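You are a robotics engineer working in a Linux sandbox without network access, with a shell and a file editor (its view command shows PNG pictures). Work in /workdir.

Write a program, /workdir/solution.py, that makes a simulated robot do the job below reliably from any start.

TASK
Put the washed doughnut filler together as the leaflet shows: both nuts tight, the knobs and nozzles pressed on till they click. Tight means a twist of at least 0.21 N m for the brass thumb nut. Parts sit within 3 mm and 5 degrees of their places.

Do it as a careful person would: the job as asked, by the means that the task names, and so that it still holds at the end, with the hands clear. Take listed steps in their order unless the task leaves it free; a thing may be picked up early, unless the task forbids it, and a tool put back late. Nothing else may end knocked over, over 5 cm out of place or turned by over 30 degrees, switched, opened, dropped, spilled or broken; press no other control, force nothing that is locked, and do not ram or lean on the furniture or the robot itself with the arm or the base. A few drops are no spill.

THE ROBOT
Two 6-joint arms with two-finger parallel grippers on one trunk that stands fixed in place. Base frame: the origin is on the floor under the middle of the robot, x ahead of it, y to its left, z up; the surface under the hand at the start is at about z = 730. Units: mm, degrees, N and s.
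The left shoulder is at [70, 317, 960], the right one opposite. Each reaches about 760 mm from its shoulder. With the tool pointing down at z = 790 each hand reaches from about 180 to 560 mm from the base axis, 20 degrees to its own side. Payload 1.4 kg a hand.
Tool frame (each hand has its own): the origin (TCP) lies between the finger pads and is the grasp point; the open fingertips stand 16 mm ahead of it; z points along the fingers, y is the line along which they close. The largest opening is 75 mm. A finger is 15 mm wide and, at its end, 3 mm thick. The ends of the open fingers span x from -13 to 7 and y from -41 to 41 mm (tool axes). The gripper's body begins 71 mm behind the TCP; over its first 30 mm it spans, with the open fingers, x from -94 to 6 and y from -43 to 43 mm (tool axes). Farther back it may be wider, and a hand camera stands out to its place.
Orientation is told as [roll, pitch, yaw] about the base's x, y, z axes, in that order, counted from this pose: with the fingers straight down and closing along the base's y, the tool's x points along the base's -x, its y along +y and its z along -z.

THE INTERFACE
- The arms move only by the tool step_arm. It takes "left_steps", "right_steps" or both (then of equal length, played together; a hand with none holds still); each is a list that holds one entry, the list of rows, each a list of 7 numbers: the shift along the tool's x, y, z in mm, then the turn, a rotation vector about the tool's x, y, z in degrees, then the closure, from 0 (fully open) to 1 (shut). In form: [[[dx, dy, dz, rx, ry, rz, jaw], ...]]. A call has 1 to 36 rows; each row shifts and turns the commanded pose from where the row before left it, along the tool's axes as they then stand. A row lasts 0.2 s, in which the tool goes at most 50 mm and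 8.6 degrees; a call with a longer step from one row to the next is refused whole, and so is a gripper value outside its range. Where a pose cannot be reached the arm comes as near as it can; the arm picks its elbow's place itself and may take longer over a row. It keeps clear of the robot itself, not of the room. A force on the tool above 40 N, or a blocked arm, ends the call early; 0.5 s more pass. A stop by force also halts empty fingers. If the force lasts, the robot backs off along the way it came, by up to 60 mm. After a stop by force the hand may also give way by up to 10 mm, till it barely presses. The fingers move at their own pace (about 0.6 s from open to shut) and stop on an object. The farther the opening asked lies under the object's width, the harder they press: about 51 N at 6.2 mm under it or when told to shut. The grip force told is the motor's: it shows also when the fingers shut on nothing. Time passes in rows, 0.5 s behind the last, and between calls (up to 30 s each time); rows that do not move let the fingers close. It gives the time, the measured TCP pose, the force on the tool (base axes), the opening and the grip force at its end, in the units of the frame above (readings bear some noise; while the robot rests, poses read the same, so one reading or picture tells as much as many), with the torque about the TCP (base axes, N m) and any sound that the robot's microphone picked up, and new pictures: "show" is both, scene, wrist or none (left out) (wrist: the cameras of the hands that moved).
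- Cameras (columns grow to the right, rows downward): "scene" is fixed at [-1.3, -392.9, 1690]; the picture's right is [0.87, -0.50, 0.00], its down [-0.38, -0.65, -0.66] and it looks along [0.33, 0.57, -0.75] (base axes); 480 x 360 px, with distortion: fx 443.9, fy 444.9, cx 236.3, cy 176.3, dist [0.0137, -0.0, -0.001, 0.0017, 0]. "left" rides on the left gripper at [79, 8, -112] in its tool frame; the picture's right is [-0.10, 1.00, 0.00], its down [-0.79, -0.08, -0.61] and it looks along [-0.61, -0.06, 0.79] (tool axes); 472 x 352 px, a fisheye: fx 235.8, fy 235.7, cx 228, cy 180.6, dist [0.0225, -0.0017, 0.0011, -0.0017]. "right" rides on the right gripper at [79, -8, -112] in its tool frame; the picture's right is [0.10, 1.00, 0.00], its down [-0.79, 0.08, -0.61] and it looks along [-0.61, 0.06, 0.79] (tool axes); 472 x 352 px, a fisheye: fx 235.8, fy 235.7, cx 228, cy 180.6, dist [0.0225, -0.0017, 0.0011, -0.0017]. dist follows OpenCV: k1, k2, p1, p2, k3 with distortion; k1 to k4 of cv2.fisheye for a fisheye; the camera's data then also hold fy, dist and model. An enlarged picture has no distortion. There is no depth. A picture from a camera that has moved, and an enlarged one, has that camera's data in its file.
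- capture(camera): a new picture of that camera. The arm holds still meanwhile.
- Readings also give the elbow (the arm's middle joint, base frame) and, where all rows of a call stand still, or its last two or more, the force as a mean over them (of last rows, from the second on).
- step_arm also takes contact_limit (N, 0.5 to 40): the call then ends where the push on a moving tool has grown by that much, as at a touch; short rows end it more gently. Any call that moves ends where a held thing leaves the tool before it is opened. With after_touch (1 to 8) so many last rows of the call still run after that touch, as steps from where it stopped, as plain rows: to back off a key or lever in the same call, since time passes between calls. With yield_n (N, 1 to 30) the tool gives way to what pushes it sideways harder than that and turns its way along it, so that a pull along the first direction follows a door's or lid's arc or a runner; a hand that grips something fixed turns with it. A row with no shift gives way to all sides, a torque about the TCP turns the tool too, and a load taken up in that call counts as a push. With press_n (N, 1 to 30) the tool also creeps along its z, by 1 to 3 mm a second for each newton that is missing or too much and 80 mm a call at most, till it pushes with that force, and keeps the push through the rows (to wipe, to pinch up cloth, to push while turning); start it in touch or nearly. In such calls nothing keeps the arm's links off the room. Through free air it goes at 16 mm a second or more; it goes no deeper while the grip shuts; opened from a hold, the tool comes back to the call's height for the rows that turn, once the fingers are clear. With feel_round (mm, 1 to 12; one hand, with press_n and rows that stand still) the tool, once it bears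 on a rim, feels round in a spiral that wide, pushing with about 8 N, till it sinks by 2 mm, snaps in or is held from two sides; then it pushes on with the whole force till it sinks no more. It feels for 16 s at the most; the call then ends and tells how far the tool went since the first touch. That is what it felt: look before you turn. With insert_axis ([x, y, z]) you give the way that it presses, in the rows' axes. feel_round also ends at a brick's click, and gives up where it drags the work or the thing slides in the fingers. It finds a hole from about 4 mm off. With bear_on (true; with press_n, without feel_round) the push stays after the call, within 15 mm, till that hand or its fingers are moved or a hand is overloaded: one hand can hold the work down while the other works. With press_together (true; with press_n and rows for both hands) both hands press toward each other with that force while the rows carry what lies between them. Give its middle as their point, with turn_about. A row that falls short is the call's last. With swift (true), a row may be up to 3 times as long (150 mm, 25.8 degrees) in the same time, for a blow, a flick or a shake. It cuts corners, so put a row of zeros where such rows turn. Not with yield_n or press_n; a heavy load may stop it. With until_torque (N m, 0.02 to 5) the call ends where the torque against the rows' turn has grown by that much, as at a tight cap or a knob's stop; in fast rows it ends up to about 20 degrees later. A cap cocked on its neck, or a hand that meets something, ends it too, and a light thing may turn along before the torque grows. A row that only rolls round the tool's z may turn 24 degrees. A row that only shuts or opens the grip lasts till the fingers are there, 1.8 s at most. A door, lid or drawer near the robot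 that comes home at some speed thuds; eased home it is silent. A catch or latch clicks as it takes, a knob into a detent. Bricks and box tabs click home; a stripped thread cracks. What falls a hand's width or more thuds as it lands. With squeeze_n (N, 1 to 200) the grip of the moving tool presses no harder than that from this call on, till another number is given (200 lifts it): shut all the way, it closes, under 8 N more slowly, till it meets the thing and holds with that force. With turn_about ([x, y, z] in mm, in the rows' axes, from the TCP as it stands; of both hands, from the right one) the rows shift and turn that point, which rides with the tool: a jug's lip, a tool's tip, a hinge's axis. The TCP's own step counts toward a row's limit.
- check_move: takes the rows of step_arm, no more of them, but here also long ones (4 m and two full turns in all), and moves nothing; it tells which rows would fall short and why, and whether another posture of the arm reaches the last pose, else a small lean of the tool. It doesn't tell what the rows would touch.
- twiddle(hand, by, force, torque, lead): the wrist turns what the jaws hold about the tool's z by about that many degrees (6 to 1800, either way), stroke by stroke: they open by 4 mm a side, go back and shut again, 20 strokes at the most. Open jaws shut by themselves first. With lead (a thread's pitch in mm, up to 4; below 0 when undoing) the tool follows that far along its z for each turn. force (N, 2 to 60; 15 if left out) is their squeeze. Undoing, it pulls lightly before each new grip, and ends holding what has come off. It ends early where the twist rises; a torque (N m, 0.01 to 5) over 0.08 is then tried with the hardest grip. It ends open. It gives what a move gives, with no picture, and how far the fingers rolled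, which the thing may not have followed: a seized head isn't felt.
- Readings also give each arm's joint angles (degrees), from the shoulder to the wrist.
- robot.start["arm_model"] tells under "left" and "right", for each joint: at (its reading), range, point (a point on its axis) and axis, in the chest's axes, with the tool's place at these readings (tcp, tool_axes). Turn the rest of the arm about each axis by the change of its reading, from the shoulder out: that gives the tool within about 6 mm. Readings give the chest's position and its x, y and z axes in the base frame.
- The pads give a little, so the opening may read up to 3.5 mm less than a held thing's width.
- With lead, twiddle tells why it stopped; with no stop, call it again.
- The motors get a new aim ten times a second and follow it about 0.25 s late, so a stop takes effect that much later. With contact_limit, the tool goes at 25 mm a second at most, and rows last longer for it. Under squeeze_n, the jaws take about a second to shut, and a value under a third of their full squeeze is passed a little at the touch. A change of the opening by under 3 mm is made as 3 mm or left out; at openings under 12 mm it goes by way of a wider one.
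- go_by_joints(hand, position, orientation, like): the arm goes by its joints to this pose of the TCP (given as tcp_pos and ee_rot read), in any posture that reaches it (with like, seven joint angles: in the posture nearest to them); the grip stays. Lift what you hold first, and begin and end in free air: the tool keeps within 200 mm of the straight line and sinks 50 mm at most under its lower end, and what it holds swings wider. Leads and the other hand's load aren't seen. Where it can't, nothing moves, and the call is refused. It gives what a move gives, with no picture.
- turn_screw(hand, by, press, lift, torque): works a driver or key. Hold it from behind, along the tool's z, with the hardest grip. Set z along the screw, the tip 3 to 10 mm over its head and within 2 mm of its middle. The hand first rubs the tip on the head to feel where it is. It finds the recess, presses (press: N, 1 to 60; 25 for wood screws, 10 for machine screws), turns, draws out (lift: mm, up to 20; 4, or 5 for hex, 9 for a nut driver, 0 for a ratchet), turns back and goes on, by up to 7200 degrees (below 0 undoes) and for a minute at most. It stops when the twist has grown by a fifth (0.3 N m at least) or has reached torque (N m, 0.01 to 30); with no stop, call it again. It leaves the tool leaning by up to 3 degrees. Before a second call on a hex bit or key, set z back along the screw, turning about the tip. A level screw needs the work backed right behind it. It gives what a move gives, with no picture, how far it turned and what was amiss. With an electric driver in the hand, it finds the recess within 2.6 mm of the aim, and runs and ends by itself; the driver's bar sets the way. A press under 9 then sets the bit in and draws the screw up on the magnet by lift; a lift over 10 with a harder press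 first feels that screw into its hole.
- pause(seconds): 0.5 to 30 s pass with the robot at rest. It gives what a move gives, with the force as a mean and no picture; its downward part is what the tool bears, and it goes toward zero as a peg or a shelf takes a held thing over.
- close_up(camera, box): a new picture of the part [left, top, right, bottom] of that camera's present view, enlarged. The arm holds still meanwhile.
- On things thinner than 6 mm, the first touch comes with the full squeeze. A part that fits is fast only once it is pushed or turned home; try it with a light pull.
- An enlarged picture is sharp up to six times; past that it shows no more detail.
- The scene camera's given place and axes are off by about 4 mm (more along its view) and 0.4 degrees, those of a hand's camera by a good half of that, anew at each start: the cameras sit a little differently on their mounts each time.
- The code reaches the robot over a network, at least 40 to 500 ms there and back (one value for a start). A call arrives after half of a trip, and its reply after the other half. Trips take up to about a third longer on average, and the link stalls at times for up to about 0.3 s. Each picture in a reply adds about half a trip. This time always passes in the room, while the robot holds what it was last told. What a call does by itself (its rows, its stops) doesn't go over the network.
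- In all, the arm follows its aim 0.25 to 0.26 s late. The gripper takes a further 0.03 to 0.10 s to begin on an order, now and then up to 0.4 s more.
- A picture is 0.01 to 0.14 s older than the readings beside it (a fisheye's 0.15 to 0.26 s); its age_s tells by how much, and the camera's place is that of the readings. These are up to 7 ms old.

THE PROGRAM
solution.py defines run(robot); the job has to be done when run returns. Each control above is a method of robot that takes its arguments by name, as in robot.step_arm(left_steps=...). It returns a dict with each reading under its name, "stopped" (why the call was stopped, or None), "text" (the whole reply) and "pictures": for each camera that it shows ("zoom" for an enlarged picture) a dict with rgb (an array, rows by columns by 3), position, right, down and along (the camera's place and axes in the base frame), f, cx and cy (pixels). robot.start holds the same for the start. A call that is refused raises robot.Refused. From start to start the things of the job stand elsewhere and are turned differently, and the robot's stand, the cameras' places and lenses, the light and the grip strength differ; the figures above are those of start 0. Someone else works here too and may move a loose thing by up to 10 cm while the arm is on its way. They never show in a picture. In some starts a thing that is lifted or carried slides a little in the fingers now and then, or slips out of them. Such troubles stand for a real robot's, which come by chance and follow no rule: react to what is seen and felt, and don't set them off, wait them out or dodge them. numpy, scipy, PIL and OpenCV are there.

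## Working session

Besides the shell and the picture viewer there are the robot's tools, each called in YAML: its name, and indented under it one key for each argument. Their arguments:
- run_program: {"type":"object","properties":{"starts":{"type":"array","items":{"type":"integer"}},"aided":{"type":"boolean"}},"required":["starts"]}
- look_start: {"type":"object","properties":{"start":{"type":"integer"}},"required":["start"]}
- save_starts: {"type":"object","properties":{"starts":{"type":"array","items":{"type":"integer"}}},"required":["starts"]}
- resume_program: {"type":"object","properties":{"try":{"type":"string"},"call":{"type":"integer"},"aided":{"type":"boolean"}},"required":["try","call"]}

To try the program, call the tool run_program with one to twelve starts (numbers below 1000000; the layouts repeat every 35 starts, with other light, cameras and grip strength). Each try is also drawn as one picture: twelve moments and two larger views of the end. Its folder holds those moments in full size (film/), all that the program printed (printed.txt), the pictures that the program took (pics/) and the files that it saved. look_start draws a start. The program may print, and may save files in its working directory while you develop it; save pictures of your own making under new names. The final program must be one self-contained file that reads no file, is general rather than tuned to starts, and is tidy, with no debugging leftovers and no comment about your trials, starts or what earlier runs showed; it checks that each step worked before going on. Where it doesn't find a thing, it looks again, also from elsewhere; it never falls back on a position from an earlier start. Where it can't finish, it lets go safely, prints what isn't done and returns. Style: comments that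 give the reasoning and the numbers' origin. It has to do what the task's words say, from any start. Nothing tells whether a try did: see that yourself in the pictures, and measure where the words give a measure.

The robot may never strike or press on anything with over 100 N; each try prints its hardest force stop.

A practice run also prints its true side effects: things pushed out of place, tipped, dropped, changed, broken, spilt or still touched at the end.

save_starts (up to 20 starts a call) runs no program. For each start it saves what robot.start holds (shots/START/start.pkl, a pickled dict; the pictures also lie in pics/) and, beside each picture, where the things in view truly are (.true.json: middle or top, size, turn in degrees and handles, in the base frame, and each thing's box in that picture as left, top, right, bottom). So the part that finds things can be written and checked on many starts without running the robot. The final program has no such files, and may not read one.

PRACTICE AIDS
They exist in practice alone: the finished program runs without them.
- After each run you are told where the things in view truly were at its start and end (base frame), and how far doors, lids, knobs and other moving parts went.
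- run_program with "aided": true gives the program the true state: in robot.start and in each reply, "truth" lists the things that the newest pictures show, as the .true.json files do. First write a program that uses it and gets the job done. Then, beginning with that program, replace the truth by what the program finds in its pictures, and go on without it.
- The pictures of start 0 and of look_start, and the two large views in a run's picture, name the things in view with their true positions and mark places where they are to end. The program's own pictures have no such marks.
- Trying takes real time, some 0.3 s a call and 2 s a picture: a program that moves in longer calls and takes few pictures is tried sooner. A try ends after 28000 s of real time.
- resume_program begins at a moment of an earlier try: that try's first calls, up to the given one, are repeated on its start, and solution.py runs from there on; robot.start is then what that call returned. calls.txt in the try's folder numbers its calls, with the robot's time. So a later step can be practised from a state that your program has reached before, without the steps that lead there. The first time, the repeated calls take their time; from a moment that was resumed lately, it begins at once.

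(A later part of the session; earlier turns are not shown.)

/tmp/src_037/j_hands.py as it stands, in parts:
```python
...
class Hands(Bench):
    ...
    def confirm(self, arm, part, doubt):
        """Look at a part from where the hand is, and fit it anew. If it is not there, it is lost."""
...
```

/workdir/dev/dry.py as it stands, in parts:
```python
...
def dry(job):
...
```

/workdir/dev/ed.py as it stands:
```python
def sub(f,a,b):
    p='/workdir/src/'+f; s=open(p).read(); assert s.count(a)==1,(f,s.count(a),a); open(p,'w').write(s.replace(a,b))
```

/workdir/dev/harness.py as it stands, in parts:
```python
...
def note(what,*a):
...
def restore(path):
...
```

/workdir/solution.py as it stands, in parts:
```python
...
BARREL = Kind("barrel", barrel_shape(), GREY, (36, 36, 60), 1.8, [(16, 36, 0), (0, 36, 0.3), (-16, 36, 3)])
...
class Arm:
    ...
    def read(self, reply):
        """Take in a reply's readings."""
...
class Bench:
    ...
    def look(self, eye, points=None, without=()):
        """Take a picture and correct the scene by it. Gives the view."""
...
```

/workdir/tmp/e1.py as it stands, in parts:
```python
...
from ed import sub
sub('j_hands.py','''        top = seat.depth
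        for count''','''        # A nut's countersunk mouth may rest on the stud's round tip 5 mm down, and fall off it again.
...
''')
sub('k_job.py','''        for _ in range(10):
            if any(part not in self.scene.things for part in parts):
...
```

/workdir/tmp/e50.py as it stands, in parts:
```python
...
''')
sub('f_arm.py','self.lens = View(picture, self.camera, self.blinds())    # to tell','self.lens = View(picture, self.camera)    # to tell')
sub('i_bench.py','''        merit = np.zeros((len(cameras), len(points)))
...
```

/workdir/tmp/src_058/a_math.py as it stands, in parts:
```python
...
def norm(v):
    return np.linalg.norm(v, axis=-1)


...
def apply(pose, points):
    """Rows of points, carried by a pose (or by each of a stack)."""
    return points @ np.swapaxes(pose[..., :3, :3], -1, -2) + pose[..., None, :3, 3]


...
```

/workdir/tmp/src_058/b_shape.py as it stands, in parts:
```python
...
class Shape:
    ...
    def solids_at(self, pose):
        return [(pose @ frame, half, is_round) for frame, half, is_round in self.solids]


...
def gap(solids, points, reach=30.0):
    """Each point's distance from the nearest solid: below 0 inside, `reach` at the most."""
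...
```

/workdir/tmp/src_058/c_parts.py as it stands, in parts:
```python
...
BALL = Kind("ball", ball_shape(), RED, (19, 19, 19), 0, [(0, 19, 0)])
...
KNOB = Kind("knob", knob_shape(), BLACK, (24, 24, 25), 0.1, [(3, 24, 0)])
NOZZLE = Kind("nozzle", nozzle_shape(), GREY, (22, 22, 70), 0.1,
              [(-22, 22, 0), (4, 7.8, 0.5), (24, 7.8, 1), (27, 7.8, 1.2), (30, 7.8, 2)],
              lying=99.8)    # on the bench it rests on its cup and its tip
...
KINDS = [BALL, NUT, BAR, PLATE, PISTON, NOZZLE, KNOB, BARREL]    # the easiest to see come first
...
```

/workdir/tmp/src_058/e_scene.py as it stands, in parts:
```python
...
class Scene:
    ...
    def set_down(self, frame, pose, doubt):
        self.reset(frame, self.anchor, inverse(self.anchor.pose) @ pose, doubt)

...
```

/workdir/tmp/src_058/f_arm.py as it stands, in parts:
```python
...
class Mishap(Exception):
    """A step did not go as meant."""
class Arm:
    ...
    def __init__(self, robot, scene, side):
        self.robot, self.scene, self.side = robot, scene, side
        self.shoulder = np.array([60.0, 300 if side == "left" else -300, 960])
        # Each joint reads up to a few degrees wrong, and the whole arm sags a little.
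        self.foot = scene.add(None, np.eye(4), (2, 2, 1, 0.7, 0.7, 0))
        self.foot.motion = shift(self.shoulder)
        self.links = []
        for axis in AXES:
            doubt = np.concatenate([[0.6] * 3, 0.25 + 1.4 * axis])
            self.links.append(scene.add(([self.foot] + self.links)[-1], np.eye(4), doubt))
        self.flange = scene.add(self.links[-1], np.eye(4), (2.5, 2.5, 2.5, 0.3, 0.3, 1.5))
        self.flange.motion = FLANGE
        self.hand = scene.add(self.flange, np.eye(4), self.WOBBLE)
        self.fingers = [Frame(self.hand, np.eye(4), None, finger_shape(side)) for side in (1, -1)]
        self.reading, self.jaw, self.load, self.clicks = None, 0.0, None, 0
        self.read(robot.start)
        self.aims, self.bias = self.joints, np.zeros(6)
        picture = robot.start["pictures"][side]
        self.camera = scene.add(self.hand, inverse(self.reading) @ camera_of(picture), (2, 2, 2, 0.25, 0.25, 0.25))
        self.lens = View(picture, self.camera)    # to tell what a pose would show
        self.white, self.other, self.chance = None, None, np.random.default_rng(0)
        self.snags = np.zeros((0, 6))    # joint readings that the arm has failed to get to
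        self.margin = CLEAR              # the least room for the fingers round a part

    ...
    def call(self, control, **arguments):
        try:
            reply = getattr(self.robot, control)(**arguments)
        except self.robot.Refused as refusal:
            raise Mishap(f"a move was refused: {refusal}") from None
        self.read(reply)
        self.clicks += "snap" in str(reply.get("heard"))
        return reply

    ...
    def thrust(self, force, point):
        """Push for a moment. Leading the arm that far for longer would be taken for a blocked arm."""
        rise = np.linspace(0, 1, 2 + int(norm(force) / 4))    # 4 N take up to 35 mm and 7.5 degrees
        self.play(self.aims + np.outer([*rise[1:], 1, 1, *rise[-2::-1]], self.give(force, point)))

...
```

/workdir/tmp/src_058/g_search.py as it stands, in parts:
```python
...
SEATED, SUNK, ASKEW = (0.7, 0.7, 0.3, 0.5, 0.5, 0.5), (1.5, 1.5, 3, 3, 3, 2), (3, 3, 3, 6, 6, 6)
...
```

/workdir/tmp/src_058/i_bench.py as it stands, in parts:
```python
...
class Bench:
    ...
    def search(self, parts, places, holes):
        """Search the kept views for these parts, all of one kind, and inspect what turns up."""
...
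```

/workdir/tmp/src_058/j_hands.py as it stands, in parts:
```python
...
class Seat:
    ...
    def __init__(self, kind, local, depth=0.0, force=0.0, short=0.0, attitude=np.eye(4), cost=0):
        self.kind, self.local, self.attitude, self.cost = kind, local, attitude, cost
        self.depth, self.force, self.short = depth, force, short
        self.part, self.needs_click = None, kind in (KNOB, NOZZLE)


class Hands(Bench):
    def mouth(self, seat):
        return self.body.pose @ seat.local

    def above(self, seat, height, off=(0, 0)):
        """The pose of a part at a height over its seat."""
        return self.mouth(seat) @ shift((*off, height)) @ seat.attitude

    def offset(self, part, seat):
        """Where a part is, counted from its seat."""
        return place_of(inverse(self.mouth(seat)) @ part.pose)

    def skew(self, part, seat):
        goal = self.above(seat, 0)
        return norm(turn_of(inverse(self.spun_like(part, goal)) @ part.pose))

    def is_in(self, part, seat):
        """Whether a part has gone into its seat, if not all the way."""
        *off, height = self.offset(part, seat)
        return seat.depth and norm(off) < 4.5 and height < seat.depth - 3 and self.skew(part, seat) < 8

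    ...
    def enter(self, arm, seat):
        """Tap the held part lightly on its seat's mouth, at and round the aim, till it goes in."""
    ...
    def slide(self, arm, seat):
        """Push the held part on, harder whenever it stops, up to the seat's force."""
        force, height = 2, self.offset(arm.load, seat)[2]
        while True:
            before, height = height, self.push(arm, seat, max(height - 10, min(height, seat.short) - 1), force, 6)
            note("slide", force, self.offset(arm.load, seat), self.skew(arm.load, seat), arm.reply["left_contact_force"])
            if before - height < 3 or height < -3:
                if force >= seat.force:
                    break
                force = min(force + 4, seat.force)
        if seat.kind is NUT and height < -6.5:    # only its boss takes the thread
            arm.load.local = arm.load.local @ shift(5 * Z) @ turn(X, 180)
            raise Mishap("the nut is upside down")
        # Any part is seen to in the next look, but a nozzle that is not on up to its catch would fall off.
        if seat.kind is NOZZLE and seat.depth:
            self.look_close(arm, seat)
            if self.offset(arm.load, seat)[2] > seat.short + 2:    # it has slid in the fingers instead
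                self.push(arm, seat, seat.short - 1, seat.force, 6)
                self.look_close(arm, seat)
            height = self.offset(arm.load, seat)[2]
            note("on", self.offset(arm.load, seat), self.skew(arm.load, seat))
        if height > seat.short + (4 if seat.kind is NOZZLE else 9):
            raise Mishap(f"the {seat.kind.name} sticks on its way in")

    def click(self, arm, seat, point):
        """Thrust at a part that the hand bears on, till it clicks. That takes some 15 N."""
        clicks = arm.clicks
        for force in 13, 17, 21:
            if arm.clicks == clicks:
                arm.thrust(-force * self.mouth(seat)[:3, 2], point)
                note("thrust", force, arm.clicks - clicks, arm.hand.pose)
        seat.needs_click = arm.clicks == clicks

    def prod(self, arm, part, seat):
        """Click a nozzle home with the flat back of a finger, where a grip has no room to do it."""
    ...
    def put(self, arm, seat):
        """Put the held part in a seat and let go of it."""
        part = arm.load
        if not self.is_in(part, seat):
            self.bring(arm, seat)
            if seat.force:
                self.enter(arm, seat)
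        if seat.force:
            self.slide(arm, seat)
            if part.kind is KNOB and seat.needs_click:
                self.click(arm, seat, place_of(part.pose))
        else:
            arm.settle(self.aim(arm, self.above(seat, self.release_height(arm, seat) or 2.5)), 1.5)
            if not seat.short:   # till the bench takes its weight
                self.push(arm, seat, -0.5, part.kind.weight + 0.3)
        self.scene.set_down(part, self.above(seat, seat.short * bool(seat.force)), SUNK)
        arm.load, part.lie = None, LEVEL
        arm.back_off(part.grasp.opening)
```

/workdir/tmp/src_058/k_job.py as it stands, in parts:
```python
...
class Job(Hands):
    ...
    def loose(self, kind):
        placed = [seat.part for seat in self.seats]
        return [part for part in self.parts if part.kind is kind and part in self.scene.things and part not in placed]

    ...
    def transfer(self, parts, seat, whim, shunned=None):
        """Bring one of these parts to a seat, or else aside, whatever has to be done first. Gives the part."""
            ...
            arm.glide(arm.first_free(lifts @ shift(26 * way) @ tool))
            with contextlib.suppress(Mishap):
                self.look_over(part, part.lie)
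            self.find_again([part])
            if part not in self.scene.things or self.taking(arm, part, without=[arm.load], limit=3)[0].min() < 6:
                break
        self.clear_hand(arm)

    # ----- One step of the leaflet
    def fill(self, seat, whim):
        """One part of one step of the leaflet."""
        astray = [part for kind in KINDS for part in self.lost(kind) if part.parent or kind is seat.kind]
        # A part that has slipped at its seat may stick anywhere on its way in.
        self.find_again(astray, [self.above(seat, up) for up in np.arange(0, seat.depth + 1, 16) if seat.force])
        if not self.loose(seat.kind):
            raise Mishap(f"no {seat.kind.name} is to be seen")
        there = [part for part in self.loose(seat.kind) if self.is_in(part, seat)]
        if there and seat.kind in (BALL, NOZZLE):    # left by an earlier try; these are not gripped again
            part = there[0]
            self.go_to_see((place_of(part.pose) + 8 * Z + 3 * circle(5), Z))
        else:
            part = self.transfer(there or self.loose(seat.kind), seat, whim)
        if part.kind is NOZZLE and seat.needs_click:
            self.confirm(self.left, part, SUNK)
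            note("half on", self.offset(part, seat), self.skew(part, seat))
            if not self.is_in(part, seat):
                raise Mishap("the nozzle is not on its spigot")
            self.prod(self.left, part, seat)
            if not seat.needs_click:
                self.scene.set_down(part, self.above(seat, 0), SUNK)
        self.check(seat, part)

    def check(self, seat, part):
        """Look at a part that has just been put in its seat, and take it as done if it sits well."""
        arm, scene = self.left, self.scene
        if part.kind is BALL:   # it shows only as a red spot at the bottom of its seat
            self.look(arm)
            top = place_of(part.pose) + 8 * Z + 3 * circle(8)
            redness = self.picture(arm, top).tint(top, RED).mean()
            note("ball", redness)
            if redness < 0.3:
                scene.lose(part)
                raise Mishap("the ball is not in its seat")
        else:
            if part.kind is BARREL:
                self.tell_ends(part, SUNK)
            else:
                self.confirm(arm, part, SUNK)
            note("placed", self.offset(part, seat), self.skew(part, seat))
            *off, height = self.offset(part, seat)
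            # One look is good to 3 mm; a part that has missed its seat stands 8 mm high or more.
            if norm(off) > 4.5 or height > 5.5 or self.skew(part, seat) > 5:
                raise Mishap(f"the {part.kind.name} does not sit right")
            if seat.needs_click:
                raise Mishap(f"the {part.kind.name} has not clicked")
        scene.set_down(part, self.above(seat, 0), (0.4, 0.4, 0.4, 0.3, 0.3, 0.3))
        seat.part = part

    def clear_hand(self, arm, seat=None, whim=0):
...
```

```bash
cd /workdir; sed -n 1,60p src/i_bench.py; sed -n 228,330p src/i_bench.py; ls runs/058_start409 | head; sed -n 160,175p runs/058_start418/calls.txt | cut -c1-220; grep -n "BARREL\b" src/c_parts.py
```

```text
# ---------------------------------------------------------------------------------------------
# Looking round the bench
# ---------------------------------------------------------------------------------------------
class Bench:
    """What is known of the bench, and the ways of finding out more."""

    def __init__(self, robot):
        self.scene = scene = Scene()
        self.left, self.right = (Arm(robot, scene, side) for side in ("left", "right"))
        self.left.other, self.right.other, self.body = self.right, self.left, scene.anchor
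        self.watcher = Watcher(robot, scene, (self.left, self.right))
        self.deep_tray, self.flat_tray, self.leaflet, self.room = (
            scene.add(None, np.eye(4), [0] * 6, shape) for shape in (DEEP_TRAY, FLAT_TRAY, LEAFLET, ROOM))
        self.parts = [self.new_part(kind) for kind in [BALL] * 3 + [NUT] * 2 + [BARREL] * 3]
        self.trays = (self.deep_tray, DEEP_TRAY_HOLDS), (self.flat_tray, FLAT_TRAY_HOLDS)
        for tray, holds in self.trays:
            self.parts += [self.new_part(kind, tray, local) for kind, local in holds]
        self.views, self.chance = [], np.random.default_rng(0)

    def new_part(self, kind, parent=None, local=np.eye(4)):
        part = self.scene.add(parent, local, SEATED, kind.shape)
        part.kind, part.lie, part.has_fallen = kind, LEVEL, False
        return part

    def picture(self, eye, points=None):
        """A view from an arm's camera or the watcher's: the whole of it, or enlarged round these points."""
        if points is None:
            return eye.view(eye.robot.capture(camera=eye.side)["pictures"][eye.side])
        eye.lens.pose = eye.camera.pose
        pixels, size = eye.lens.project(points), np.array(eye.lens.clear.shape[::-1])
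        border, least = (8, 30) if eye is self.watcher else (15, 50)    # 30 px make the sharpest picture
        half = np.clip(np.ptp(pixels, axis=0).max() / 2 + border, least, 150)
        middle = np.clip((pixels.min(0) + pixels.max(0)) / 2, half + 1, size - 1 - half)
        box = [int(v) for v in (*(middle - half), *(middle + half))]
        return eye.view(eye.robot.close_up(camera=eye.side, box=box)["pictures"]["zoom"])

    def look(self, eye, points=None, without=()):
        """Take a picture and correct the scene by it. Gives the view."""
        scene, view = self.scene, self.picture(eye, points)
        things = [thing for thing in scene.things if thing is not self.leaflet and thing not in without]
        before, is_rough = scene.save(), points is None or eye is self.watcher
        guess = scene.first_guess([thing for thing in things if thing is not eye.load], view) if is_rough else None
        matched, expected = sum(scene.fit(things, [view], 6, 4 if is_rough else 7, guess).values())
        # A true match finds half of the edges or more. Short of that, the fit starts again from errors drawn at random.
        for _ in range(16 * (points is None and expected > 150)):
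            if matched > 0.42 * expected:
                break
            first = scene.save()
            scene.restore(before)
            drawn = self.chance.multivariate_normal(guess, 0.2 * scene.cov, check_valid="ignore", method="eigh")
            again = sum(scene.fit(things, [view], 9, 10, drawn).values())
            note("again", matched / expected, again[0] / (again[1] + 1), again[1])
            if again[0] > 0.45 * max(again[1], 0.8 * expected):
                matched, expected = again
            else:
                scene.restore(first)
                view.pose = eye.camera.pose
        note("look", eye, view, things, matched, expected)
        if matched < 0.25 * expected:
            scene.restore(before)
            score, pose, doubt = best_with(item[1:] for item in found)
        if score < 1.6 * PLAIN and part.kind in SMALL:    # or any way at all, half in a pocket
            middle = blot(scene, part, views + close, middle)
            note("blot", middle)
            if middle is not None:
                found = find_any_way(scene, part, close, middle, self.chance)
                score, pose, doubt = best_with(item[1:] for item in found)
        if 0.6 * PLAIN < score < 1.6 * PLAIN and part.kind is not BALL or not part.kind.is_round:
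            found = find_near(scene, part, views + close, pose, LEANING, self.chance)
            score, pose, doubt = best_with(item[1:] for item in found)
        if score > 0.6 * PLAIN and part.kind is KNOB:    # or the other way round
            score, pose, doubt = best_with([(pose @ turn(X, 180), doubt)])
        if 0.6 * PLAIN < score < PLAIN:    # the two cameras may disagree by some mm; the nearer one decides
            score = max(score, 0.75 * settle(scene, part, pose, doubt, close[:1], 12))
        note("inspect", part, [r[0] for r in results] + [score], pose, close)
        return score, pose, doubt

    def inspect(self, part, guesses):
        """Go close, and keep the guess (pose, doubt) that enlarged views bear out, if any."""
        scene, arm, middle = self.scene, self.left, place_of(guesses[0][0])
        spots = middle + 0.5 * part.kind.size.min() * np.array([X, -X, Y, -Y, Z])
        self.go_to_see((spots, Z))
        wide, points = self.look(arm), middle + 0.6 * part.kind.size.max() * np.vstack([np.eye(3), -np.eye(3)])
        close = [self.picture(arm, points), *self.side_views(part, points, spots)]
        self.views.append(scene.kept(wide, scene.things))
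        score, pose, doubt = self.best_fit(part, guesses, [scene.kept(view, scene.things) for view in close])
        if score > PLAIN:
            scene.set_down(part, pose, doubt)
            scene.things.append(part)
            part.lie = doubt
            if part.kind in MARKS:
                self.tell_ends(part, doubt)

    def holders(self, kind):
        """The poses of the trays' empty holders for such a part."""
        poses = [tray.pose @ local for tray, holds in self.trays for held, local in holds if held is kind]
        return [pose for pose in poses if gap(self.scene.solids(), place_of(pose)) > 0]

    def search(self, parts, places, holes):
        """Search the kept views for these parts, all of one kind, and inspect what turns up."""
        scene = self.scene
        found = find_part(scene, parts[0], self.views, places, 20)
        for pose in holes:
            found.append((settle(scene, parts[0], pose, SUNK, self.views), parts[0].pose, SUNK))
            if found[-1][0] < 2 * PLAIN:
                found += find_near(scene, parts[0], self.views, pose, ASKEW, self.chance)
        found.sort(key=lambda item: -item[0])
        for _ in range(len(parts) + 3):
            if not parts or not found or found[0][0] < 0.08:
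                break
            spots = np.array([place_of(pose) for _, pose, _ in found])
            near = norm(spots - spots[0]) < 0.8 * parts[0].kind.size.min()
            with contextlib.suppress(Mishap):
                self.inspect(parts[0], [item[1:] for item, is_near in zip(found, near) if is_near][:4])
            if parts[0] in scene.things:
                self.views = [scene.kept(view, parts[:1]) for view in self.views]
                parts.pop(0)
            found = [item for item, is_near in zip(found, near) if not is_near]

    def lost(self, kind):
        return [part for part in self.parts if part.kind is kind and part not in self.scene.things]

    def find_parts(self, kinds, middle=None, radius=np.inf, holes=()):
        """Look for the parts of these kinds whose place is not known, also in the given holes."""
        self.scan(self.places(25, middle, radius), 12)
        for view in self.views:
            view.pose = view.camera.pose
        for kind in kinds:
            if self.lost(kind):
                self.search(self.lost(kind), self.places(4, middle, radius), [*holes, *self.holders(kind)])


calls.txt
film
film.png
pics
printed.txt
solution.py
160 331.4 s close_up
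161 333.2 s step_arm
162 341.2 s step_arm
163 342.3 s step_arm
164 343.2 s go_by_joints
165 344.5 s step_arm
166 345.6 s step_arm
167 346.5 s go_by_joints
168 347.9 s step_arm
169 349.0 s step_arm
170 349.9 s go_by_joints
171 351.7 s step_arm
172 353.6 s step_arm
173 353.8 s capture
174 354.2 s close_up
175 354.5 s close_up
172:BARREL = Kind("barrel", barrel_shape(), GREY, (36, 36, 60), 1.8, [(16, 36, 0), (0, 36, 0.3), (-16, 36, 3)])
185:MARKS = {BARREL: (6.9, [0]), NUT: (7.6, [0, 2.5, 5]), PLATE: (19, [0, 1.5, 3])}
187:KINDS = [BALL, NUT, BAR, PLATE, PISTON, NOZZLE, KNOB, BARREL]    # the easiest to see come first
```

```bash
cd /workdir; cat tmp/sol_dev.py | head -80; grep -n "skin\|hull" src/b_shape.py | head; ls lg | tail -5; ls runs/057_start*/ | head -20; grep -h "^half on\| half on" runs/05[57]*/printed.txt runs/05[57]*/*.log 2>/dev/null | head -5
```

```text
import sys; sys.path.insert(0,'/workdir/dev')
import harness as H
from harness import *
def body(job):
    try:
        for i,(name,seat,action) in enumerate(list(job.steps())[1:]):
            if i<getattr(job,'done',0): continue
            log('STEP',i,name); job.persist(seat,action); job.done=i+1
            checkpoint(job,'s%02d'%i)
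        log('ALL DONE'); print('all done')
    finally:
        job.withdraw()
H.print=lambda *a,**k: __import__('builtins').print(*a,**k) if k.get('file') or not str(a[0]).startswith('Trying') else None
def run(robot): H.run(robot,body)
80:    def skin(self):
86:    def hull(self):
125:def in_sight(solids, points, eye, skin=0.7):
126:    """Which points the eye sees. Solids lose a thin skin, so that their own edges show."""
138:        inner = np.maximum(half - skin, 0.1)
lg
runs/057_start397/:
calls.txt
ck_drop217.json
ck_drop217.pkl
ck_drop272.json
ck_drop272.pkl
ck_drop347.json
ck_drop347.pkl
ck_drop464.json
ck_drop464.pkl
ck_drop583.json
ck_drop583.pkl
ck_drop758.json
ck_drop758.pkl
ck_prepared.json
ck_prepared.pkl
ck_s00.json
ck_s00.pkl
ck_s01.json
ck_s01.pkl
 799 1637 152 1751 half on [ 0.41 -0.05  5.72] 0.52
 870 1769 174 1884 half on [-0.09  0.42  5.73] 0.42
 939 1893 190 2007 half on [ 0.44 -0.11  5.58] 0.90
 856 1552 188 1725 half on [ 0.81 -0.02  5.88] 0.86
 898 1622 196 1785 half on [0.09 0.24 6.01] 0.83
```

```bash
cd /workdir; sed -n 76,96p src/b_shape.py; python - <<'E'
import glob,re,numpy as np
half=[];pl=[];kn=[]
for f in glob.glob('runs/05[0-7]*/printed.txt'):
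    kind=None
    for l in open(f):
        m=re.search(r'STEP \d+ put on a (\w+)',l)
        if m: kind=m.group(1)
        m=re.search(r'(half on|placed) \[([^\]]*)\]',l)
        if m:
            z=float(m.group(2).split()[2])
            if m.group(1)=='half on': half.append(z)
            elif kind=='nozzle': pl.append(z)
            elif kind=='knob': kn.append(z)
for n,a in (('half',half),('placed',pl),('knob',kn)):
    a=np.array(a); print(n,len(a),np.percentile(a,[0,1,5,50,95,99,100]).round(2)); print(np.sort(a)[:8])
E
grep -h "thrust" runs/05[0-7]*/printed.txt | awk '{print $6,$7}' | sort | uniq -c; grep -n "heard" dev/harness.py
```

```text
        return (apply(pose, np.concatenate(points, -2)),
                np.concatenate(tangents, -2) @ np.swapaxes(pose[..., :3, :3], -1, -2))

    @property
    def skin(self):
        """Points well inside the shape, at which a picture should have its colour."""
        spots = np.vstack([0.55 * np.eye(3), -0.55 * np.eye(3)])
        return np.concatenate([apply(frame, spots * half) for frame, half, _ in self.solids])

    def hull(self):
        """Points all over the surface, some 12 mm apart."""
        points = []
        for frame, half, is_round in self.solids:
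            xs, ys, zs = (np.linspace(-h, h, 2 + int(h / 7)) for h in half)
            section = half[0] * circle(8) if is_round else lattice(xs, ys, [0])
            points += [apply(frame, section + z * Z) for z in zs]
        return np.concatenate(points)

    def solids_at(self, pose):
        return [(pose @ frame, half, is_round) for frame, half, is_round in self.solids]Traceback (most recent call last):
  File "<stdin>", line 15, in <module>
    return _quantile_unchecked(
        a, q, axis, out, overwrite_input, method, keepdims, weights)
    return _ureduce(a,
                    func=_quantile_ureduce_func,
    ...<5 lines>...
                    overwrite_input=overwrite_input,
                    method=method)
    r = func(a, **kwargs)
    result = _quantile(arr,
                       quantiles=q,
    ...<2 lines>...
                       out=out,
                       weights=wgt)
    slices_having_nans = np.isnan(arr[-1, ...])
                                  ~~~^^^^^^^^^
IndexError: index -1 is out of bounds for axis 0 with size 0
```

```bash
cd /workdir; grep -h "STEP\|placed\|thrust" runs/057_start397/printed.txt | tail -20; grep -n "def log" -A8 dev/harness.py
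```

```text
62:def log(*a):
63-    if S.f: print('%4d %4.0f %3.0f %4.0f'%(S.n,S.t,time.process_time(),time.time()-T0),*a,file=S.f,flush=True)
64-    else: print(*a)
65-def overlay(view,scene,things,sc=2,im=None,col=(0,255,0)):
66-    if im is None:
67-        im=cv2.resize(view.image,None,fx=sc,fy=sc,interpolation=cv2.INTER_CUBIC); m=cv2.resize(view.clear,None,fx=sc,fy=sc,interpolation=0)==0; im[m]=im[m]*.8+[0,0,30]
68-    if not things: return im
69-    sol=scene.solids(things)+[s for t in things for s in t.shape.solids_at(t.pose)]
70-    for t,m in zip(things,scene.samples(view,things,sol)):
```

```bash
cd /workdir; ls runs/057_start397 | grep -v ck_ ; F=$(grep -l "half on" runs/05[0-7]*/* 2>/dev/null | head -3); echo $F; python - <<'E'
import glob,re,numpy as np
half=[];pl=[];kn=[];th={}
for f in glob.glob('runs/0[45]*/*.log')+glob.glob('runs/0[45]*/log*'):
    kind=None
    for l in open(f,errors='ignore'):
        m=re.search(r'STEP \d+ put on a (\w+)',l)
        if m: kind=m.group(1)
        m=re.search(r' thrust (\d+) (\d+)',l)
        if m: th[(kind,)+m.groups()]=th.get((kind,)+m.groups(),0)+1
        m=re.search(r'(half on|placed) \[([^\]]*)\]',l)
        if m:
            z=float(m.group(2).split()[2])
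            if m.group(1)=='half on': half.append(z)
            elif kind=='nozzle': pl.append(z)
            elif kind=='knob': kn.append(z)
print(th)
for n,a in (('half',half),('placed',pl),('knob',kn)):
    a=np.array(a)
    if len(a): print(n,len(a),np.percentile(a,[0,1,5,50,95,99,100]).round(2)); print(np.sort(a)[:8])
E
```

```text
calls.txt
dev.log
film
film.png
log.pkl
ov
pics
printed.txt
solution.py
runs/050_start205/dev.log runs/050_start206/dev.log runs/050_start210/dev.log
{('knob', '13', '1'): 160, ('nozzle', '13', '1'): 186, ('knob', '13', '0'): 15, ('knob', '17', '1'): 15, ('nozzle', '13', '0'): 8, ('nozzle', '17', '0'): 5, ('nozzle', '17', '1'): 3}
half 195 [ 0.43  0.81  5.13  5.97  7.99  8.92 11.3 ]
[0.43 0.6  0.82 1.12 4.74 4.99 5.04 5.05]
placed 189 [-0.04 -0.    0.14  0.66  1.59  1.93  2.07]
[-0.04 -0.04 -0.    0.05  0.06  0.06  0.07  0.14]
knob 175 [-1.75 -1.07 -0.65  0.01  3.38  3.67  4.52]
[-1.75 -1.24 -1.01 -0.95 -0.79 -0.76 -0.71 -0.67]
```

```bash
cd /workdir; grep -n "half on \[[^]]* [01]\.[0-9]*\s*\]" runs/0[45]*/dev.log | cut -c1-150; for f in $(grep -l "thrust 17 0" runs/0[45]*/dev.log); do echo == $f; grep -E "thrust|half on| on \[|slide|MISHAP|placed|STEP|touch" $f | grep -B9 -A6 -m1 "thrust 17 0" | cut -c1-160; done
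```

```text
runs/057_start406/dev.log:1287:1026 2031 512 3568 half on [0.78 0.32 0.43] 0.86
runs/057_start406/dev.log:1312:1041 2056 514 3589 half on [1.44 0.12 0.6 ] 0.38
runs/057_start406/dev.log:1333:1054 2078 516 3611 half on [1.59 0.1  0.82] 2.07
runs/057_start406/dev.log:1354:1067 2100 518 3633 half on [2.12 0.16 1.12] 3.07
== runs/057_start406/dev.log
 916 1824 480 3300 placed [ 0.08 -1.21  3.61] 0.08
 916 1824 480 3300 STEP 21 put on a nozzle
 927 1846 483 3321 MISHAP the nozzle slipped out of the fingers 
1002 1992 509 3523 slide 2 [-0.58  0.97 10.54] 1.13 [-12.50 -1.90 7.90]
1003 1994 509 3526 slide 6 [-0.08  0.54  9.55] 1.12 [-14.40 -2.40 7.90]
1006 1996 509 3531 on [-0.31  0.73  7.63] 0.78
1011 2002 510 3540 half on [0.73 0.25 4.99] 1.10
1018 2018 511 3551 touch [ 6.13 -1.18  2.46]
1019 2021 511 3553 thrust 13 0 (319.5,278.0,788.6|z 0.17,-0.01,-0.98|x 0.01,1.00,-0.01)
1020 2024 511 3555 thrust 17 0 (319.8,279.1,788.9|z 0.17,-0.01,-0.98|x 0.00,1.00,-0.01)
1024 2031 511 3559 MISHAP stopped in row 9 (left hand): the arm was blocked (hand on something outside); the commanded pose is now the measured one 
1026 2031 512 3568 half on [0.78 0.32 0.43] 0.86
1033 2043 513 3576 touch [ 1.93 -1.17  0.67]
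1034 2046 513 3579 thrust 13 0 (320.0,278.7,786.5|z 0.16,-0.01,-0.99|x 0.00,1.00,-0.01)
1035 2049 513 3581 thrust 17 0 (319.9,277.7,786.4|z 0.16,-0.01,-0.99|x 0.01,1.00,-0.01)
1039 2056 513 3585 MISHAP stopped in row 9 (left hand): the arm was blocked (hand on something outside); the commanded pose is now the measured one 
```

```bash
cd /workdir; tail -5 runs/057_start406/dev.log | cut -c1-200; python - <<'E'
import sys; sys.path.insert(0,'dev')
from ed import sub
sub('f_arm.py','self.reading, self.jaw, self.load, self.clicks = None, 0.0, None, 0','self.reading, self.jaw, self.load, self.has_clicked = None, 0.0, None, False')
sub('f_arm.py','self.clicks += "snap" in str(reply.get("heard"))','self.has_clicked |= "snap" in str(reply.get("heard"))    # a part may go home at any push')
sub('j_hands.py','''        self.depth, self.force, self.short = depth, force, short
        self.part, self.needs_click = None, kind in (KNOB, NOZZLE)
''','''        self.depth, self.force, self.short, self.part = depth, force, short, None
''')
sub('j_hands.py','''        clicks = arm.clicks
        for force in 13, 17, 21:
            if arm.clicks == clicks:
                arm.thrust(-force * self.mouth(seat)[:3, 2], point)
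                note("thrust", force, arm.clicks - clicks, arm.hand.pose)
        seat.needs_click = arm.clicks == clicks
''','''        for force in 13, 17, 21:
            if not arm.has_clicked:
                arm.thrust(-force * self.mouth(seat)[:3, 2], point)
                note("thrust", force, int(arm.has_clicked), arm.hand.pose)
''')
sub('j_hands.py','''            if seat.force:
                self.enter(arm, seat)
''','''            if seat.force:
                arm.has_clicked = False
                self.enter(arm, seat)
''')
sub('j_hands.py','if part.kind is KNOB and seat.needs_click:','if part.kind is KNOB:')
sub('k_job.py','''        there = [part for part in self.loose(seat.kind) if self.is_in(part, seat)]
        if there and seat.kind in (BALL, NOZZLE):    # left by an earlier try; these are not gripped again
            part = there[0]
''','''        for part in self.in_way_of(seat):
            if part.kind is not seat.kind:
                self.transfer([part], None, whim)
        there = [part for part in self.in_way_of(seat) if part.kind is seat.kind]    # left by an earlier try
        if there and seat.kind in (BALL, NOZZLE) and self.is_in(there[0], seat):    # these are not gripped again
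            part = there[0]
''')
sub('k_job.py','''        if part.kind is NOZZLE and seat.needs_click:
            self.confirm(self.left, part, SUNK)
            note("half on", self.offset(part, seat), self.skew(part, seat))
            if not self.is_in(part, seat):
                raise Mishap("the nozzle is not on its spigot")
            self.prod(self.left, part, seat)
            if not seat.needs_click:
                self.scene.set_down(part, self.above(seat, 0), SUNK)
        self.check(seat, part)
''','''        if part.kind is NOZZLE:
            self.send_home(self.left, part, seat)
        self.check(seat, part)

    def send_home(self, arm, nozzle, seat):
        """Click home a nozzle that has been left on its catch, 5 mm off its place."""
        if not arm.has_clicked:
            self.confirm(arm, nozzle, SUNK)
            note("half on", self.offset(nozzle, seat), self.skew(nozzle, seat))
            if not self.is_in(nozzle, seat):
                raise Mishap("the nozzle is not on its spigot")
            arm.has_clicked = self.offset(nozzle, seat)[2] < 2.5    # it cannot get that far without
        if not arm.has_clicked:
            self.prod(arm, nozzle, seat)
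        if arm.has_clicked:
            self.scene.set_down(nozzle, self.above(seat, 0), SUNK)
''')
sub('k_job.py','''            if seat.needs_click:
                raise Mishap(f"the {part.kind.name} has not clicked")
        scene.set_down(part, self.above(seat, 0), (0.4, 0.4, 0.4, 0.3, 0.3, 0.3))
        seat.part = part
''','''            if part.kind in (KNOB, NOZZLE) and not arm.has_clicked:
                raise Mishap(f"the {part.kind.name} has not clicked")
        scene.set_down(part, self.above(seat, 0), (0.4, 0.4, 0.4, 0.3, 0.3, 0.3))
        seat.part, arm.has_clicked = part, False
''')
sub('k_job.py','''    # ----- One step of the leaflet
''','''    # ----- One step of the leaflet
    def in_way_of(self, seat):
        """The loose parts that lie in a seat or on the way into it, the nearest first."""
        way = [solid for up in np.arange(0, seat.depth + 17, 4)
               for solid in seat.kind.shape.solids_at(self.above(seat, up))]
        parts = [part for kind in KINDS for part in self.loose(kind)
                 if gap(way, apply(part.pose, part.shape.hull)).min() < 1]
        return sorted(parts, key=lambda part: norm(self.offset(part, seat)))

''')
E
grep -n "needs_click\|\.clicks" src/*.py dev/*.py; cat dev/dry.py | head -50
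```

```text
1244 2410 590 4105 placed [ 0.74 -0.34  0.44] 0.90
1244 2410 590 4105 CHECKPOINT s23 call 1244
1244 2410 590 4105 ALL DONE
1244 2410 590 4105 travel 0 459.78 459.78
1245 2415 590 4108   call step_arm stops so far: 5 F=[-0.4, -0.5, -0.3] T=[0.03, -0.03, 0.0] w=0.0
"""Dry run of the geometry (plans and travels) from a checkpoint. dry.py RUNGLOB [ck] [-v]"""
import sys; sys.path.insert(0,'/workdir/dev')
import harness as H
from harness import *
V='-v' in sys.argv; OUT=[]; GEN=[]
def teleport(arm,j):
    arm.joints=arm.aims=np.array(j)
    for link,m in zip(arm.links,LINKS@turn(AXES,arm.joints)): link.motion=m
def follow(self,corners,pace,**o): teleport(self,corners[-1])
def grip(self,opening,squeeze=200): self.jaw=1-opening/75; self.opening=opening
Arm.follow=follow; Arm.grip=grip; Arm.steer=lambda *a,**k:None; Arm.settle=lambda s,t,*a:s.glide(t)
def pick(self,arm,part,grasp,tool,doubt):
    arm.grip(grasp.opening); arm.travel(tool@shift(-BACK_OFF*Z)); arm.glide(tool); arm.grip(grasp.width)
    arm.load,part.grasp=part,grasp; self.scene.reset(part,arm.hand,inverse(grasp.pose),IN_HAND)
def down(self,arm,seat): arm.glide(self.aim(arm,self.above(seat,seat.short)))
def again(self,parts,holes=()):
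    for p in parts:
        if p.parent and p not in self.scene.things: self.scene.things.append(p)
Job.pick=pick; Job.look_close=lambda *a:1; Job.confirm=Job.look=Job.enter=Job.click=lambda *a,**k:None; Job.slide=down; Job.push=lambda s,a,seat,*x:down(s,a,seat); Job.find_again=again
def nt(what,*a):
    if what=='plan': OUT.append('%.0f%s%s'%(a[2],'r' if a[0]=='right' else '','>' if a[1] else ''))
    if what=='room': OUT.append('[room %s]'%' '.join('%d%s'%(n,p.kind.name) for n,p in a[0]))
    if what=='push': OUT.append('[%s %s %d]'%(a[0][:3],'%.0f'%a[1],a[2]))
    if what=='travel': GEN.append(a)
    if V and what!='inhand': print('   ',what,*[fmt(x) for x in a])
H.note=nt
def dry(job):
    sc=job.scene; last=None; arm=job.left
    for seat in job.seats:
        if seat.part: continue
        OUT.append(' '+(seat.kind.name[:3]+':' if seat.kind is not last else '')); last=seat.kind
        job.left.margin=job.right.margin=CLEAR
        try:
            if not job.loose(seat.kind): raise Mishap('none')
            part=job.transfer(job.loose(seat.kind),seat,0)
            if seat.kind is NOZZLE:
                inward=-job.mouth(seat)[:3,2]; costs,tools=efforts(arm,part.pose@NOZZLE.spins,PRODS,-12*inward,sc.solids([part]))
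                if not np.isfinite(costs.min()): raise Mishap('prod')
                arm.grip(0); arm.travel(shift(-12*inward)@tools[costs.argmin()]@shift(-25*Z))
        except Mishap as m:
            OUT.append('!!'+str(m)[:30]); part=job.left.load or (job.loose(seat.kind) or [None])[0]
            if part: OUT.append(str(np.round(place_of(inverse(job.body.pose)@part.pose))))
            job.left.load=job.right.load=None; teleport(job.left,joints_of(tool_at(job.left,25,260,1000,0),job.left.shoulder))
        if part: sc.set_down(part,job.above(seat,-7.8*(seat.kind is NUT)),SUNK); seat.part=part
    g=np.array(GEN); txt=''.join(OUT)+' | gen %.1f max %d len %.0f'%(g[:,0].mean(),g[:,0].max(),g[:,1].mean()); OUT.clear(); GEN.clear(); return txt
if __name__=='__main__':
    a=[x for x in sys.argv[1:] if x!='-v']
    for d in sorted(glob.glob('/workdir/runs/'+a[0])):
        p=d+'/ck_%s.pkl'%(a[1] if len(a)>1 else 'prepared')
        if os.path.exists(p):
```

```bash
cd /workdir; python - <<'E'
import sys; sys.path.insert(0,'dev')
from ed import sub
sub('j_hands.py','''        # Any part is seen to in the next look, but a nozzle that is not on up to its catch would fall off.
        if seat.kind is NOZZLE and seat.depth:
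''','''        # Any part is seen to in the next look. But a nozzle that is not on up to its catch would
        # fall off before that, and a barrel with one edge on the seat's rim would topple.
        may_fall = seat.kind is NOZZLE or seat.kind is BARREL and height > 2
        if may_fall:
''')
sub('j_hands.py','''(4 if seat.kind is NOZZLE else 9)''','''(4 if may_fall else 9)''')
E
python dev/build.py tmp/solution_059.py; cp tmp/solution_059.py solution.py; grep -n "seat.force\|\.force" src/k_job.py; python - <<'E'
import sys,glob,pickle; sys.path.insert(0,'/workdir/dev')
import harness as H
from harness import *
print(open('/workdir/dev/dry.py').read()[-420:])
E
```

```text
2490 lines; over 120: 0
281:        self.find_again(astray, [self.above(seat, up) for up in np.arange(0, seat.depth + 1, 16) if seat.force])
347:                    place.short, place.force = short, place.force * (not short)
g[:,0].max(),g[:,1].mean()); OUT.clear(); GEN.clear(); return txt
if __name__=='__main__':
    a=[x for x in sys.argv[1:] if x!='-v']
    for d in sorted(glob.glob('/workdir/runs/'+a[0])):
        p=d+'/ck_%s.pkl'%(a[1] if len(a)>1 else 'prepared')
        if os.path.exists(p):
            t=time.time(); job=restore(p); print(os.path.basename(d),'x%.0f'%job.body.pose[0,3],dry(job),'%.0fs'%(time.time()-t),flush=True)
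```

```bash
cd /workdir; python - <<'E'
import sys,glob,pickle,os; sys.path.insert(0,'/workdir/dev')
import harness as H
from harness import *
n=0
for p in sorted(glob.glob('/workdir/runs/05[057]*/ck_prepared.pkl')):
    try: job=restore(p)
    except Exception as e: print(p,'x',str(e)[:50]); continue
    t=time.time(); out=[]
    for i,seat in enumerate(job.seats):
        w=job.in_way_of(seat)
        if w: out.append((i,seat.kind.name,[x.kind.name for x in w]))
        l=job.loose(seat.kind)
        if l:
            part=l[0]
            # must be found in the seat at any height where is_in holds
            for h in np.linspace(0,seat.depth-3.1,4):
                job.scene.set_down(part,job.above(seat,h,(3,3)),SUNK)
                assert job.is_in(part,seat) and part in job.in_way_of(seat),(seat.kind.name,h)
            job.scene.set_down(part,job.above(seat,0),SUNK); seat.part=part
    n+=1; print(p.split('/')[-2],out,'%.1f'%(time.time()-t))
E
```

```text
050_start205 [] 0.2
050_start206 [] 0.2
050_start210 [] 0.2
050_start212 [] 0.2
050_start216 [] 0.2
050_start217 [] 0.2
050_start221 [] 0.2
050_start226 [] 0.2
050_start228 [] 0.2
050_start231 [] 0.2
050_start33 [] 0.2
050_start34 [] 0.2
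055_start369 [] 0.2
055_start370 [] 0.2
055_start372 [] 0.2
055_start374 [] 0.2
055_start376 [] 0.2
055_start378 [] 0.2
055_start379 [] 0.2
055_start380 [] 0.2
055_start381 [] 0.2
055_start382 [] 0.2
055_start383 [] 0.2
055_start384 [] 0.2
057_start397 [] 0.2
057_start398 [] 0.2
057_start399 [] 0.2
057_start400 [] 0.2
057_start401 [] 0.2
057_start402 [] 0.2
057_start403 [] 0.2
057_start404 [] 0.2
057_start405 [] 0.2
057_start406 [] 0.2
057_start407 [] 0.2
057_start408 [] 0.2
```

run_program:
  starts: [409,411]

```text
start 409: the program ran to its end; ended at 1889 s after 982 calls; force stops 0; side effects: none; picture: runs/059_start409/film.png
truly, at the start (base frame, mm): red valve ball middle [231.0, 543.0, 739.0], turned 51.0 degrees; steel barrel middle [262.0, 680.0, 747.0], turned 6.0 degrees; white piston middle [514.0, 594.0, 796.0], turned -89.0 degrees; red valve ball middle [460.0, 683.0, 739.0], turned 82.0 degrees; steel barrel middle [607.0, 559.0, 760.0], turned -35.0 degrees; white piston middle [515.0, 539.0, 796.0], turned -89.0 degrees; red valve ball middle [324.0, 327.0, 739.0], turned -6.0 degrees; steel barrel middle [502.0, 394.0, 766.0], turned 141.0 degrees; white piston middle [516.0, 484.0, 796.0], turned -89.0 degrees; grey clamp plate middle [389.0, -15.0, 760.0], turned 2.0 degrees; red press bar middle [391.0, -83.0, 760.0], turned 2.0 degrees; black knob middle [349.0, 591.0, 763.0], turned -89.0 degrees; white nozzle middle [293.0, 56.0, 750.0], turned -88.0 degrees; black knob middle [350.0, 536.0, 762.0], turned -89.0 degrees; white nozzle middle [291.0, 111.0, 750.0], turned -88.0 degrees; black knob middle [351.0, 481.0, 762.0], turned -89.0 degrees
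truly, at the end (base frame, mm): steel barrel middle [425.0, 220.0, 827.0], turned -135.0 degrees; white piston middle [425.0, 220.0, 861.0], turned -165.0 degrees; steel barrel middle [424.0, 275.0, 827.0], turned -6.0 degrees; white piston middle [424.0, 330.0, 860.0], turned -105.0 degrees; steel barrel middle [424.0, 329.0, 827.0], turned 17.0 degrees; white piston middle [424.0, 275.0, 860.0], turned -105.0 degrees; grey clamp plate middle [425.0, 275.0, 859.0], turned 90.0 degrees; red press bar middle [424.0, 275.0, 902.0], turned -90.0 degrees; black knob middle [425.0, 220.0, 921.0], turned -75.0 degrees; white nozzle middle [353.0, 275.0, 781.0], turned -90.0 degrees; black knob middle [424.0, 275.0, 921.0], turned -45.0 degrees; white nozzle middle [353.0, 330.0, 780.0], turned -90.0 degrees; black knob middle [424.0, 330.0, 921.0], turned 0.0 degrees; white nozzle middle [353.0, 220.0, 780.0], turned -90.0 degrees; brass thumb nut middle [425.0, 173.0, 873.0], turned 97.0 degrees; brass thumb nut middle [425.0, 377.0, 873.0], turned 93.0 degrees
The filler is put together.

start 411: the program ran to its end; ended at 1724 s after 997 calls; force stops 0; side effects: none; picture: runs/059_start411/film.png
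truly, at the start (base frame, mm): red valve ball middle [340.0, 400.0, 739.0], turned 67.0 degrees; steel barrel middle [270.0, 641.0, 760.0], turned -8.0 degrees; white piston middle [570.0, 585.0, 796.0], turned -90.0 degrees; red valve ball middle [554.0, 645.0, 739.0], turned 120.0 degrees; steel barrel middle [359.0, 320.0, 760.0], turned -1.0 degrees; white piston middle [570.0, 530.0, 796.0], turned -90.0 degrees; steel barrel middle [354.0, 376.0, 760.0], turned -29.0 degrees; white piston middle [570.0, 475.0, 796.0], turned -90.0 degrees; grey clamp plate middle [450.0, -44.0, 760.0], turned 0.0 degrees; red press bar middle [450.0, -112.0, 760.0], turned 0.0 degrees; black knob middle [405.0, 585.0, 763.0], turned -90.0 degrees; white nozzle middle [357.0, 30.0, 750.0], turned -90.0 degrees; black knob middle [405.0, 530.0, 762.0], turned -90.0 degrees; white nozzle middle [357.0, 85.0, 750.0], turned -90.0 degrees; black knob middle [405.0, 475.0, 762.0], turned -90.0 degrees; white nozzle middle [492.0, 85.0, 750.0], turned -90.0 degrees
truly, at the end (base frame, mm): steel barrel middle [474.0, 330.0, 827.0], turned -99.0 degrees; white piston middle [474.0, 220.0, 861.0], turned -165.0 degrees; steel barrel middle [474.0, 274.0, 827.0], turned -45.0 degrees; white piston middle [474.0, 330.0, 860.0], turned 135.0 degrees; steel barrel middle [474.0, 220.0, 827.0], turned 91.0 degrees; white piston middle [474.0, 274.0, 860.0], turned 135.0 degrees; grey clamp plate middle [474.0, 275.0, 859.0], turned -90.0 degrees; red press bar middle [474.0, 274.0, 902.0], turned -90.0 degrees; black knob middle [474.0, 274.0, 921.0], turned -45.0 degrees; white nozzle middle [403.0, 330.0, 780.0], turned -90.0 degrees; black knob middle [474.0, 330.0, 921.0],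 turned -30.0 degrees; white nozzle middle [403.0, 220.0, 780.0], turned -90.0 degrees; black knob middle [474.0, 220.0, 921.0], turned -45.0 degrees; white nozzle middle [403.0, 275.0, 780.0], turned -90.0 degrees; brass thumb nut middle [475.0, 173.0, 873.0], turned -86.0 degrees; brass thumb nut middle [475.0, 377.0, 873.0], turned 92.0 degrees
Trying again because the nut is not where it was.
Trying again because a pose is out of reach.
The filler is put together.
```

```bash
cd /workdir; uptime; ps aux --sort=-%cpu | head -5 | cut -c1-200; ls -l --time-style=full-iso runs/059_start409/pics | sed -n '2p;$p'; ls -l --time-style=full-iso runs/059_start409 runs/059_start411 solution.py; ls -l --time-style=full-iso runs/058_start4*/printed.txt runs/058_start409/solution.py
```

```text
 04:24:02 up 22:18,  0 users,  load average: 0.23, 0.24, 0.36
USER       PID %CPU %MEM    VSZ   RSS TTY      STAT START   TIME COMMAND
root      9390  0.9  0.0      0     0 ?        I    Dec25   8:03 [kdamond.0]
root         1  0.8  0.4  70112 16784 ?        S<Ll Dec25  11:02 /process_api --firecracker-init --addr 0.0.0.0:2024 --max-ws-buffer-size 32768 --block-local-connections --log-vsock-port 5002 --contro
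root     20877  0.0  0.0      0     0 ?        I    03:59   0:00 [kworker/1:0-virtio_vsock]
-rw-r--r-- 1 agent agent    273 1970-01-01 00:00:00.000000000 +0000 000_left.json
-rw-r--r-- 1 agent agent 295047 1970-01-01 00:00:00.000000000 +0000 998_zoom.png
-rw-r--r-- 1 agent agent 138170 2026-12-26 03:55:47.884922230 +0000 solution.py

runs/059_start409:
total 1332
-rw-r--r-- 1 agent agent   20855 1970-01-01 00:00:00.000000000 +0000 calls.txt
drwxr-xr-x 2 agent agent    4096 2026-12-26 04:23:42.919965140 +0000 film
-rw-r--r-- 1 agent agent 1168868 1970-01-01 00:00:00.000000000 +0000 film.png
drwxr-xr-x 2 agent agent   20480 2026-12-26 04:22:46.072526619 +0000 pics
-rw-r--r-- 1 agent agent      28 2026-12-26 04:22:46.391963074 +0000 printed.txt
-rw-r--r-- 1 agent agent  138170 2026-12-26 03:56:32.642490233 +0000 solution.py

runs/059_start411:
total 1444
-rw-r--r-- 1 agent agent   21105 1970-01-01 00:00:00.000000000 +0000 calls.txt
drwxr-xr-x 2 agent agent    4096 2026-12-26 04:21:54.403961174 +0000 film
-rw-r--r-- 1 agent agent 1282443 1970-01-01 00:00:00.000000000 +0000 film.png
drwxr-xr-x 2 agent agent   20480 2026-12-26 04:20:52.116374851 +0000 pics
-rw-r--r-- 1 agent agent     123 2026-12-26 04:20:52.367958907 +0000 printed.txt
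-rw-r--r-- 1 agent agent  138170 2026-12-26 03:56:33.123525784 +0000 solution.py
-rw-r--r-- 1 agent agent    413 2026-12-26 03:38:20.251865629 +0000 runs/058_start409/printed.txt
-rw-r--r-- 1 agent agent 137085 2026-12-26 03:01:16.193374228 +0000 runs/058_start409/solution.py
-rw-r--r-- 1 agent agent    320 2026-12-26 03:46:52.307884344 +0000 runs/058_start410/printed.txt
-rw-r--r-- 1 agent agent    767 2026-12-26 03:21:49.139829404 +0000 runs/058_start411/printed.txt
-rw-r--r-- 1 agent agent     28 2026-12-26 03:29:15.687845725 +0000 runs/058_start412/printed.txt
-rw-r--r-- 1 agent agent     85 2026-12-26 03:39:37.939868468 +0000 runs/058_start413/printed.txt
-rw-r--r-- 1 agent agent    228 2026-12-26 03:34:07.339856385 +0000 runs/058_start414/printed.txt
-rw-r--r-- 1 agent agent     28 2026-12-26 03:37:37.183864055 +0000 runs/058_start415/printed.txt
-rw-r--r-- 1 agent agent     28 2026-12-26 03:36:15.991861087 +0000 runs/058_start416/printed.txt
-rw-r--r-- 1 agent agent     81 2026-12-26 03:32:07.911852020 +0000 runs/058_start417/printed.txt
-rw-r--r-- 1 agent agent    151 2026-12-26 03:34:16.579856723 +0000 runs/058_start418/printed.txt
-rw-r--r-- 1 agent agent     28 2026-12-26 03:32:05.971851949 +0000 runs/058_start419/printed.txt
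-rw-r--r-- 1 agent agent     79 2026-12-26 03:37:05.959862914 +0000 runs/058_start420/printed.txt
```

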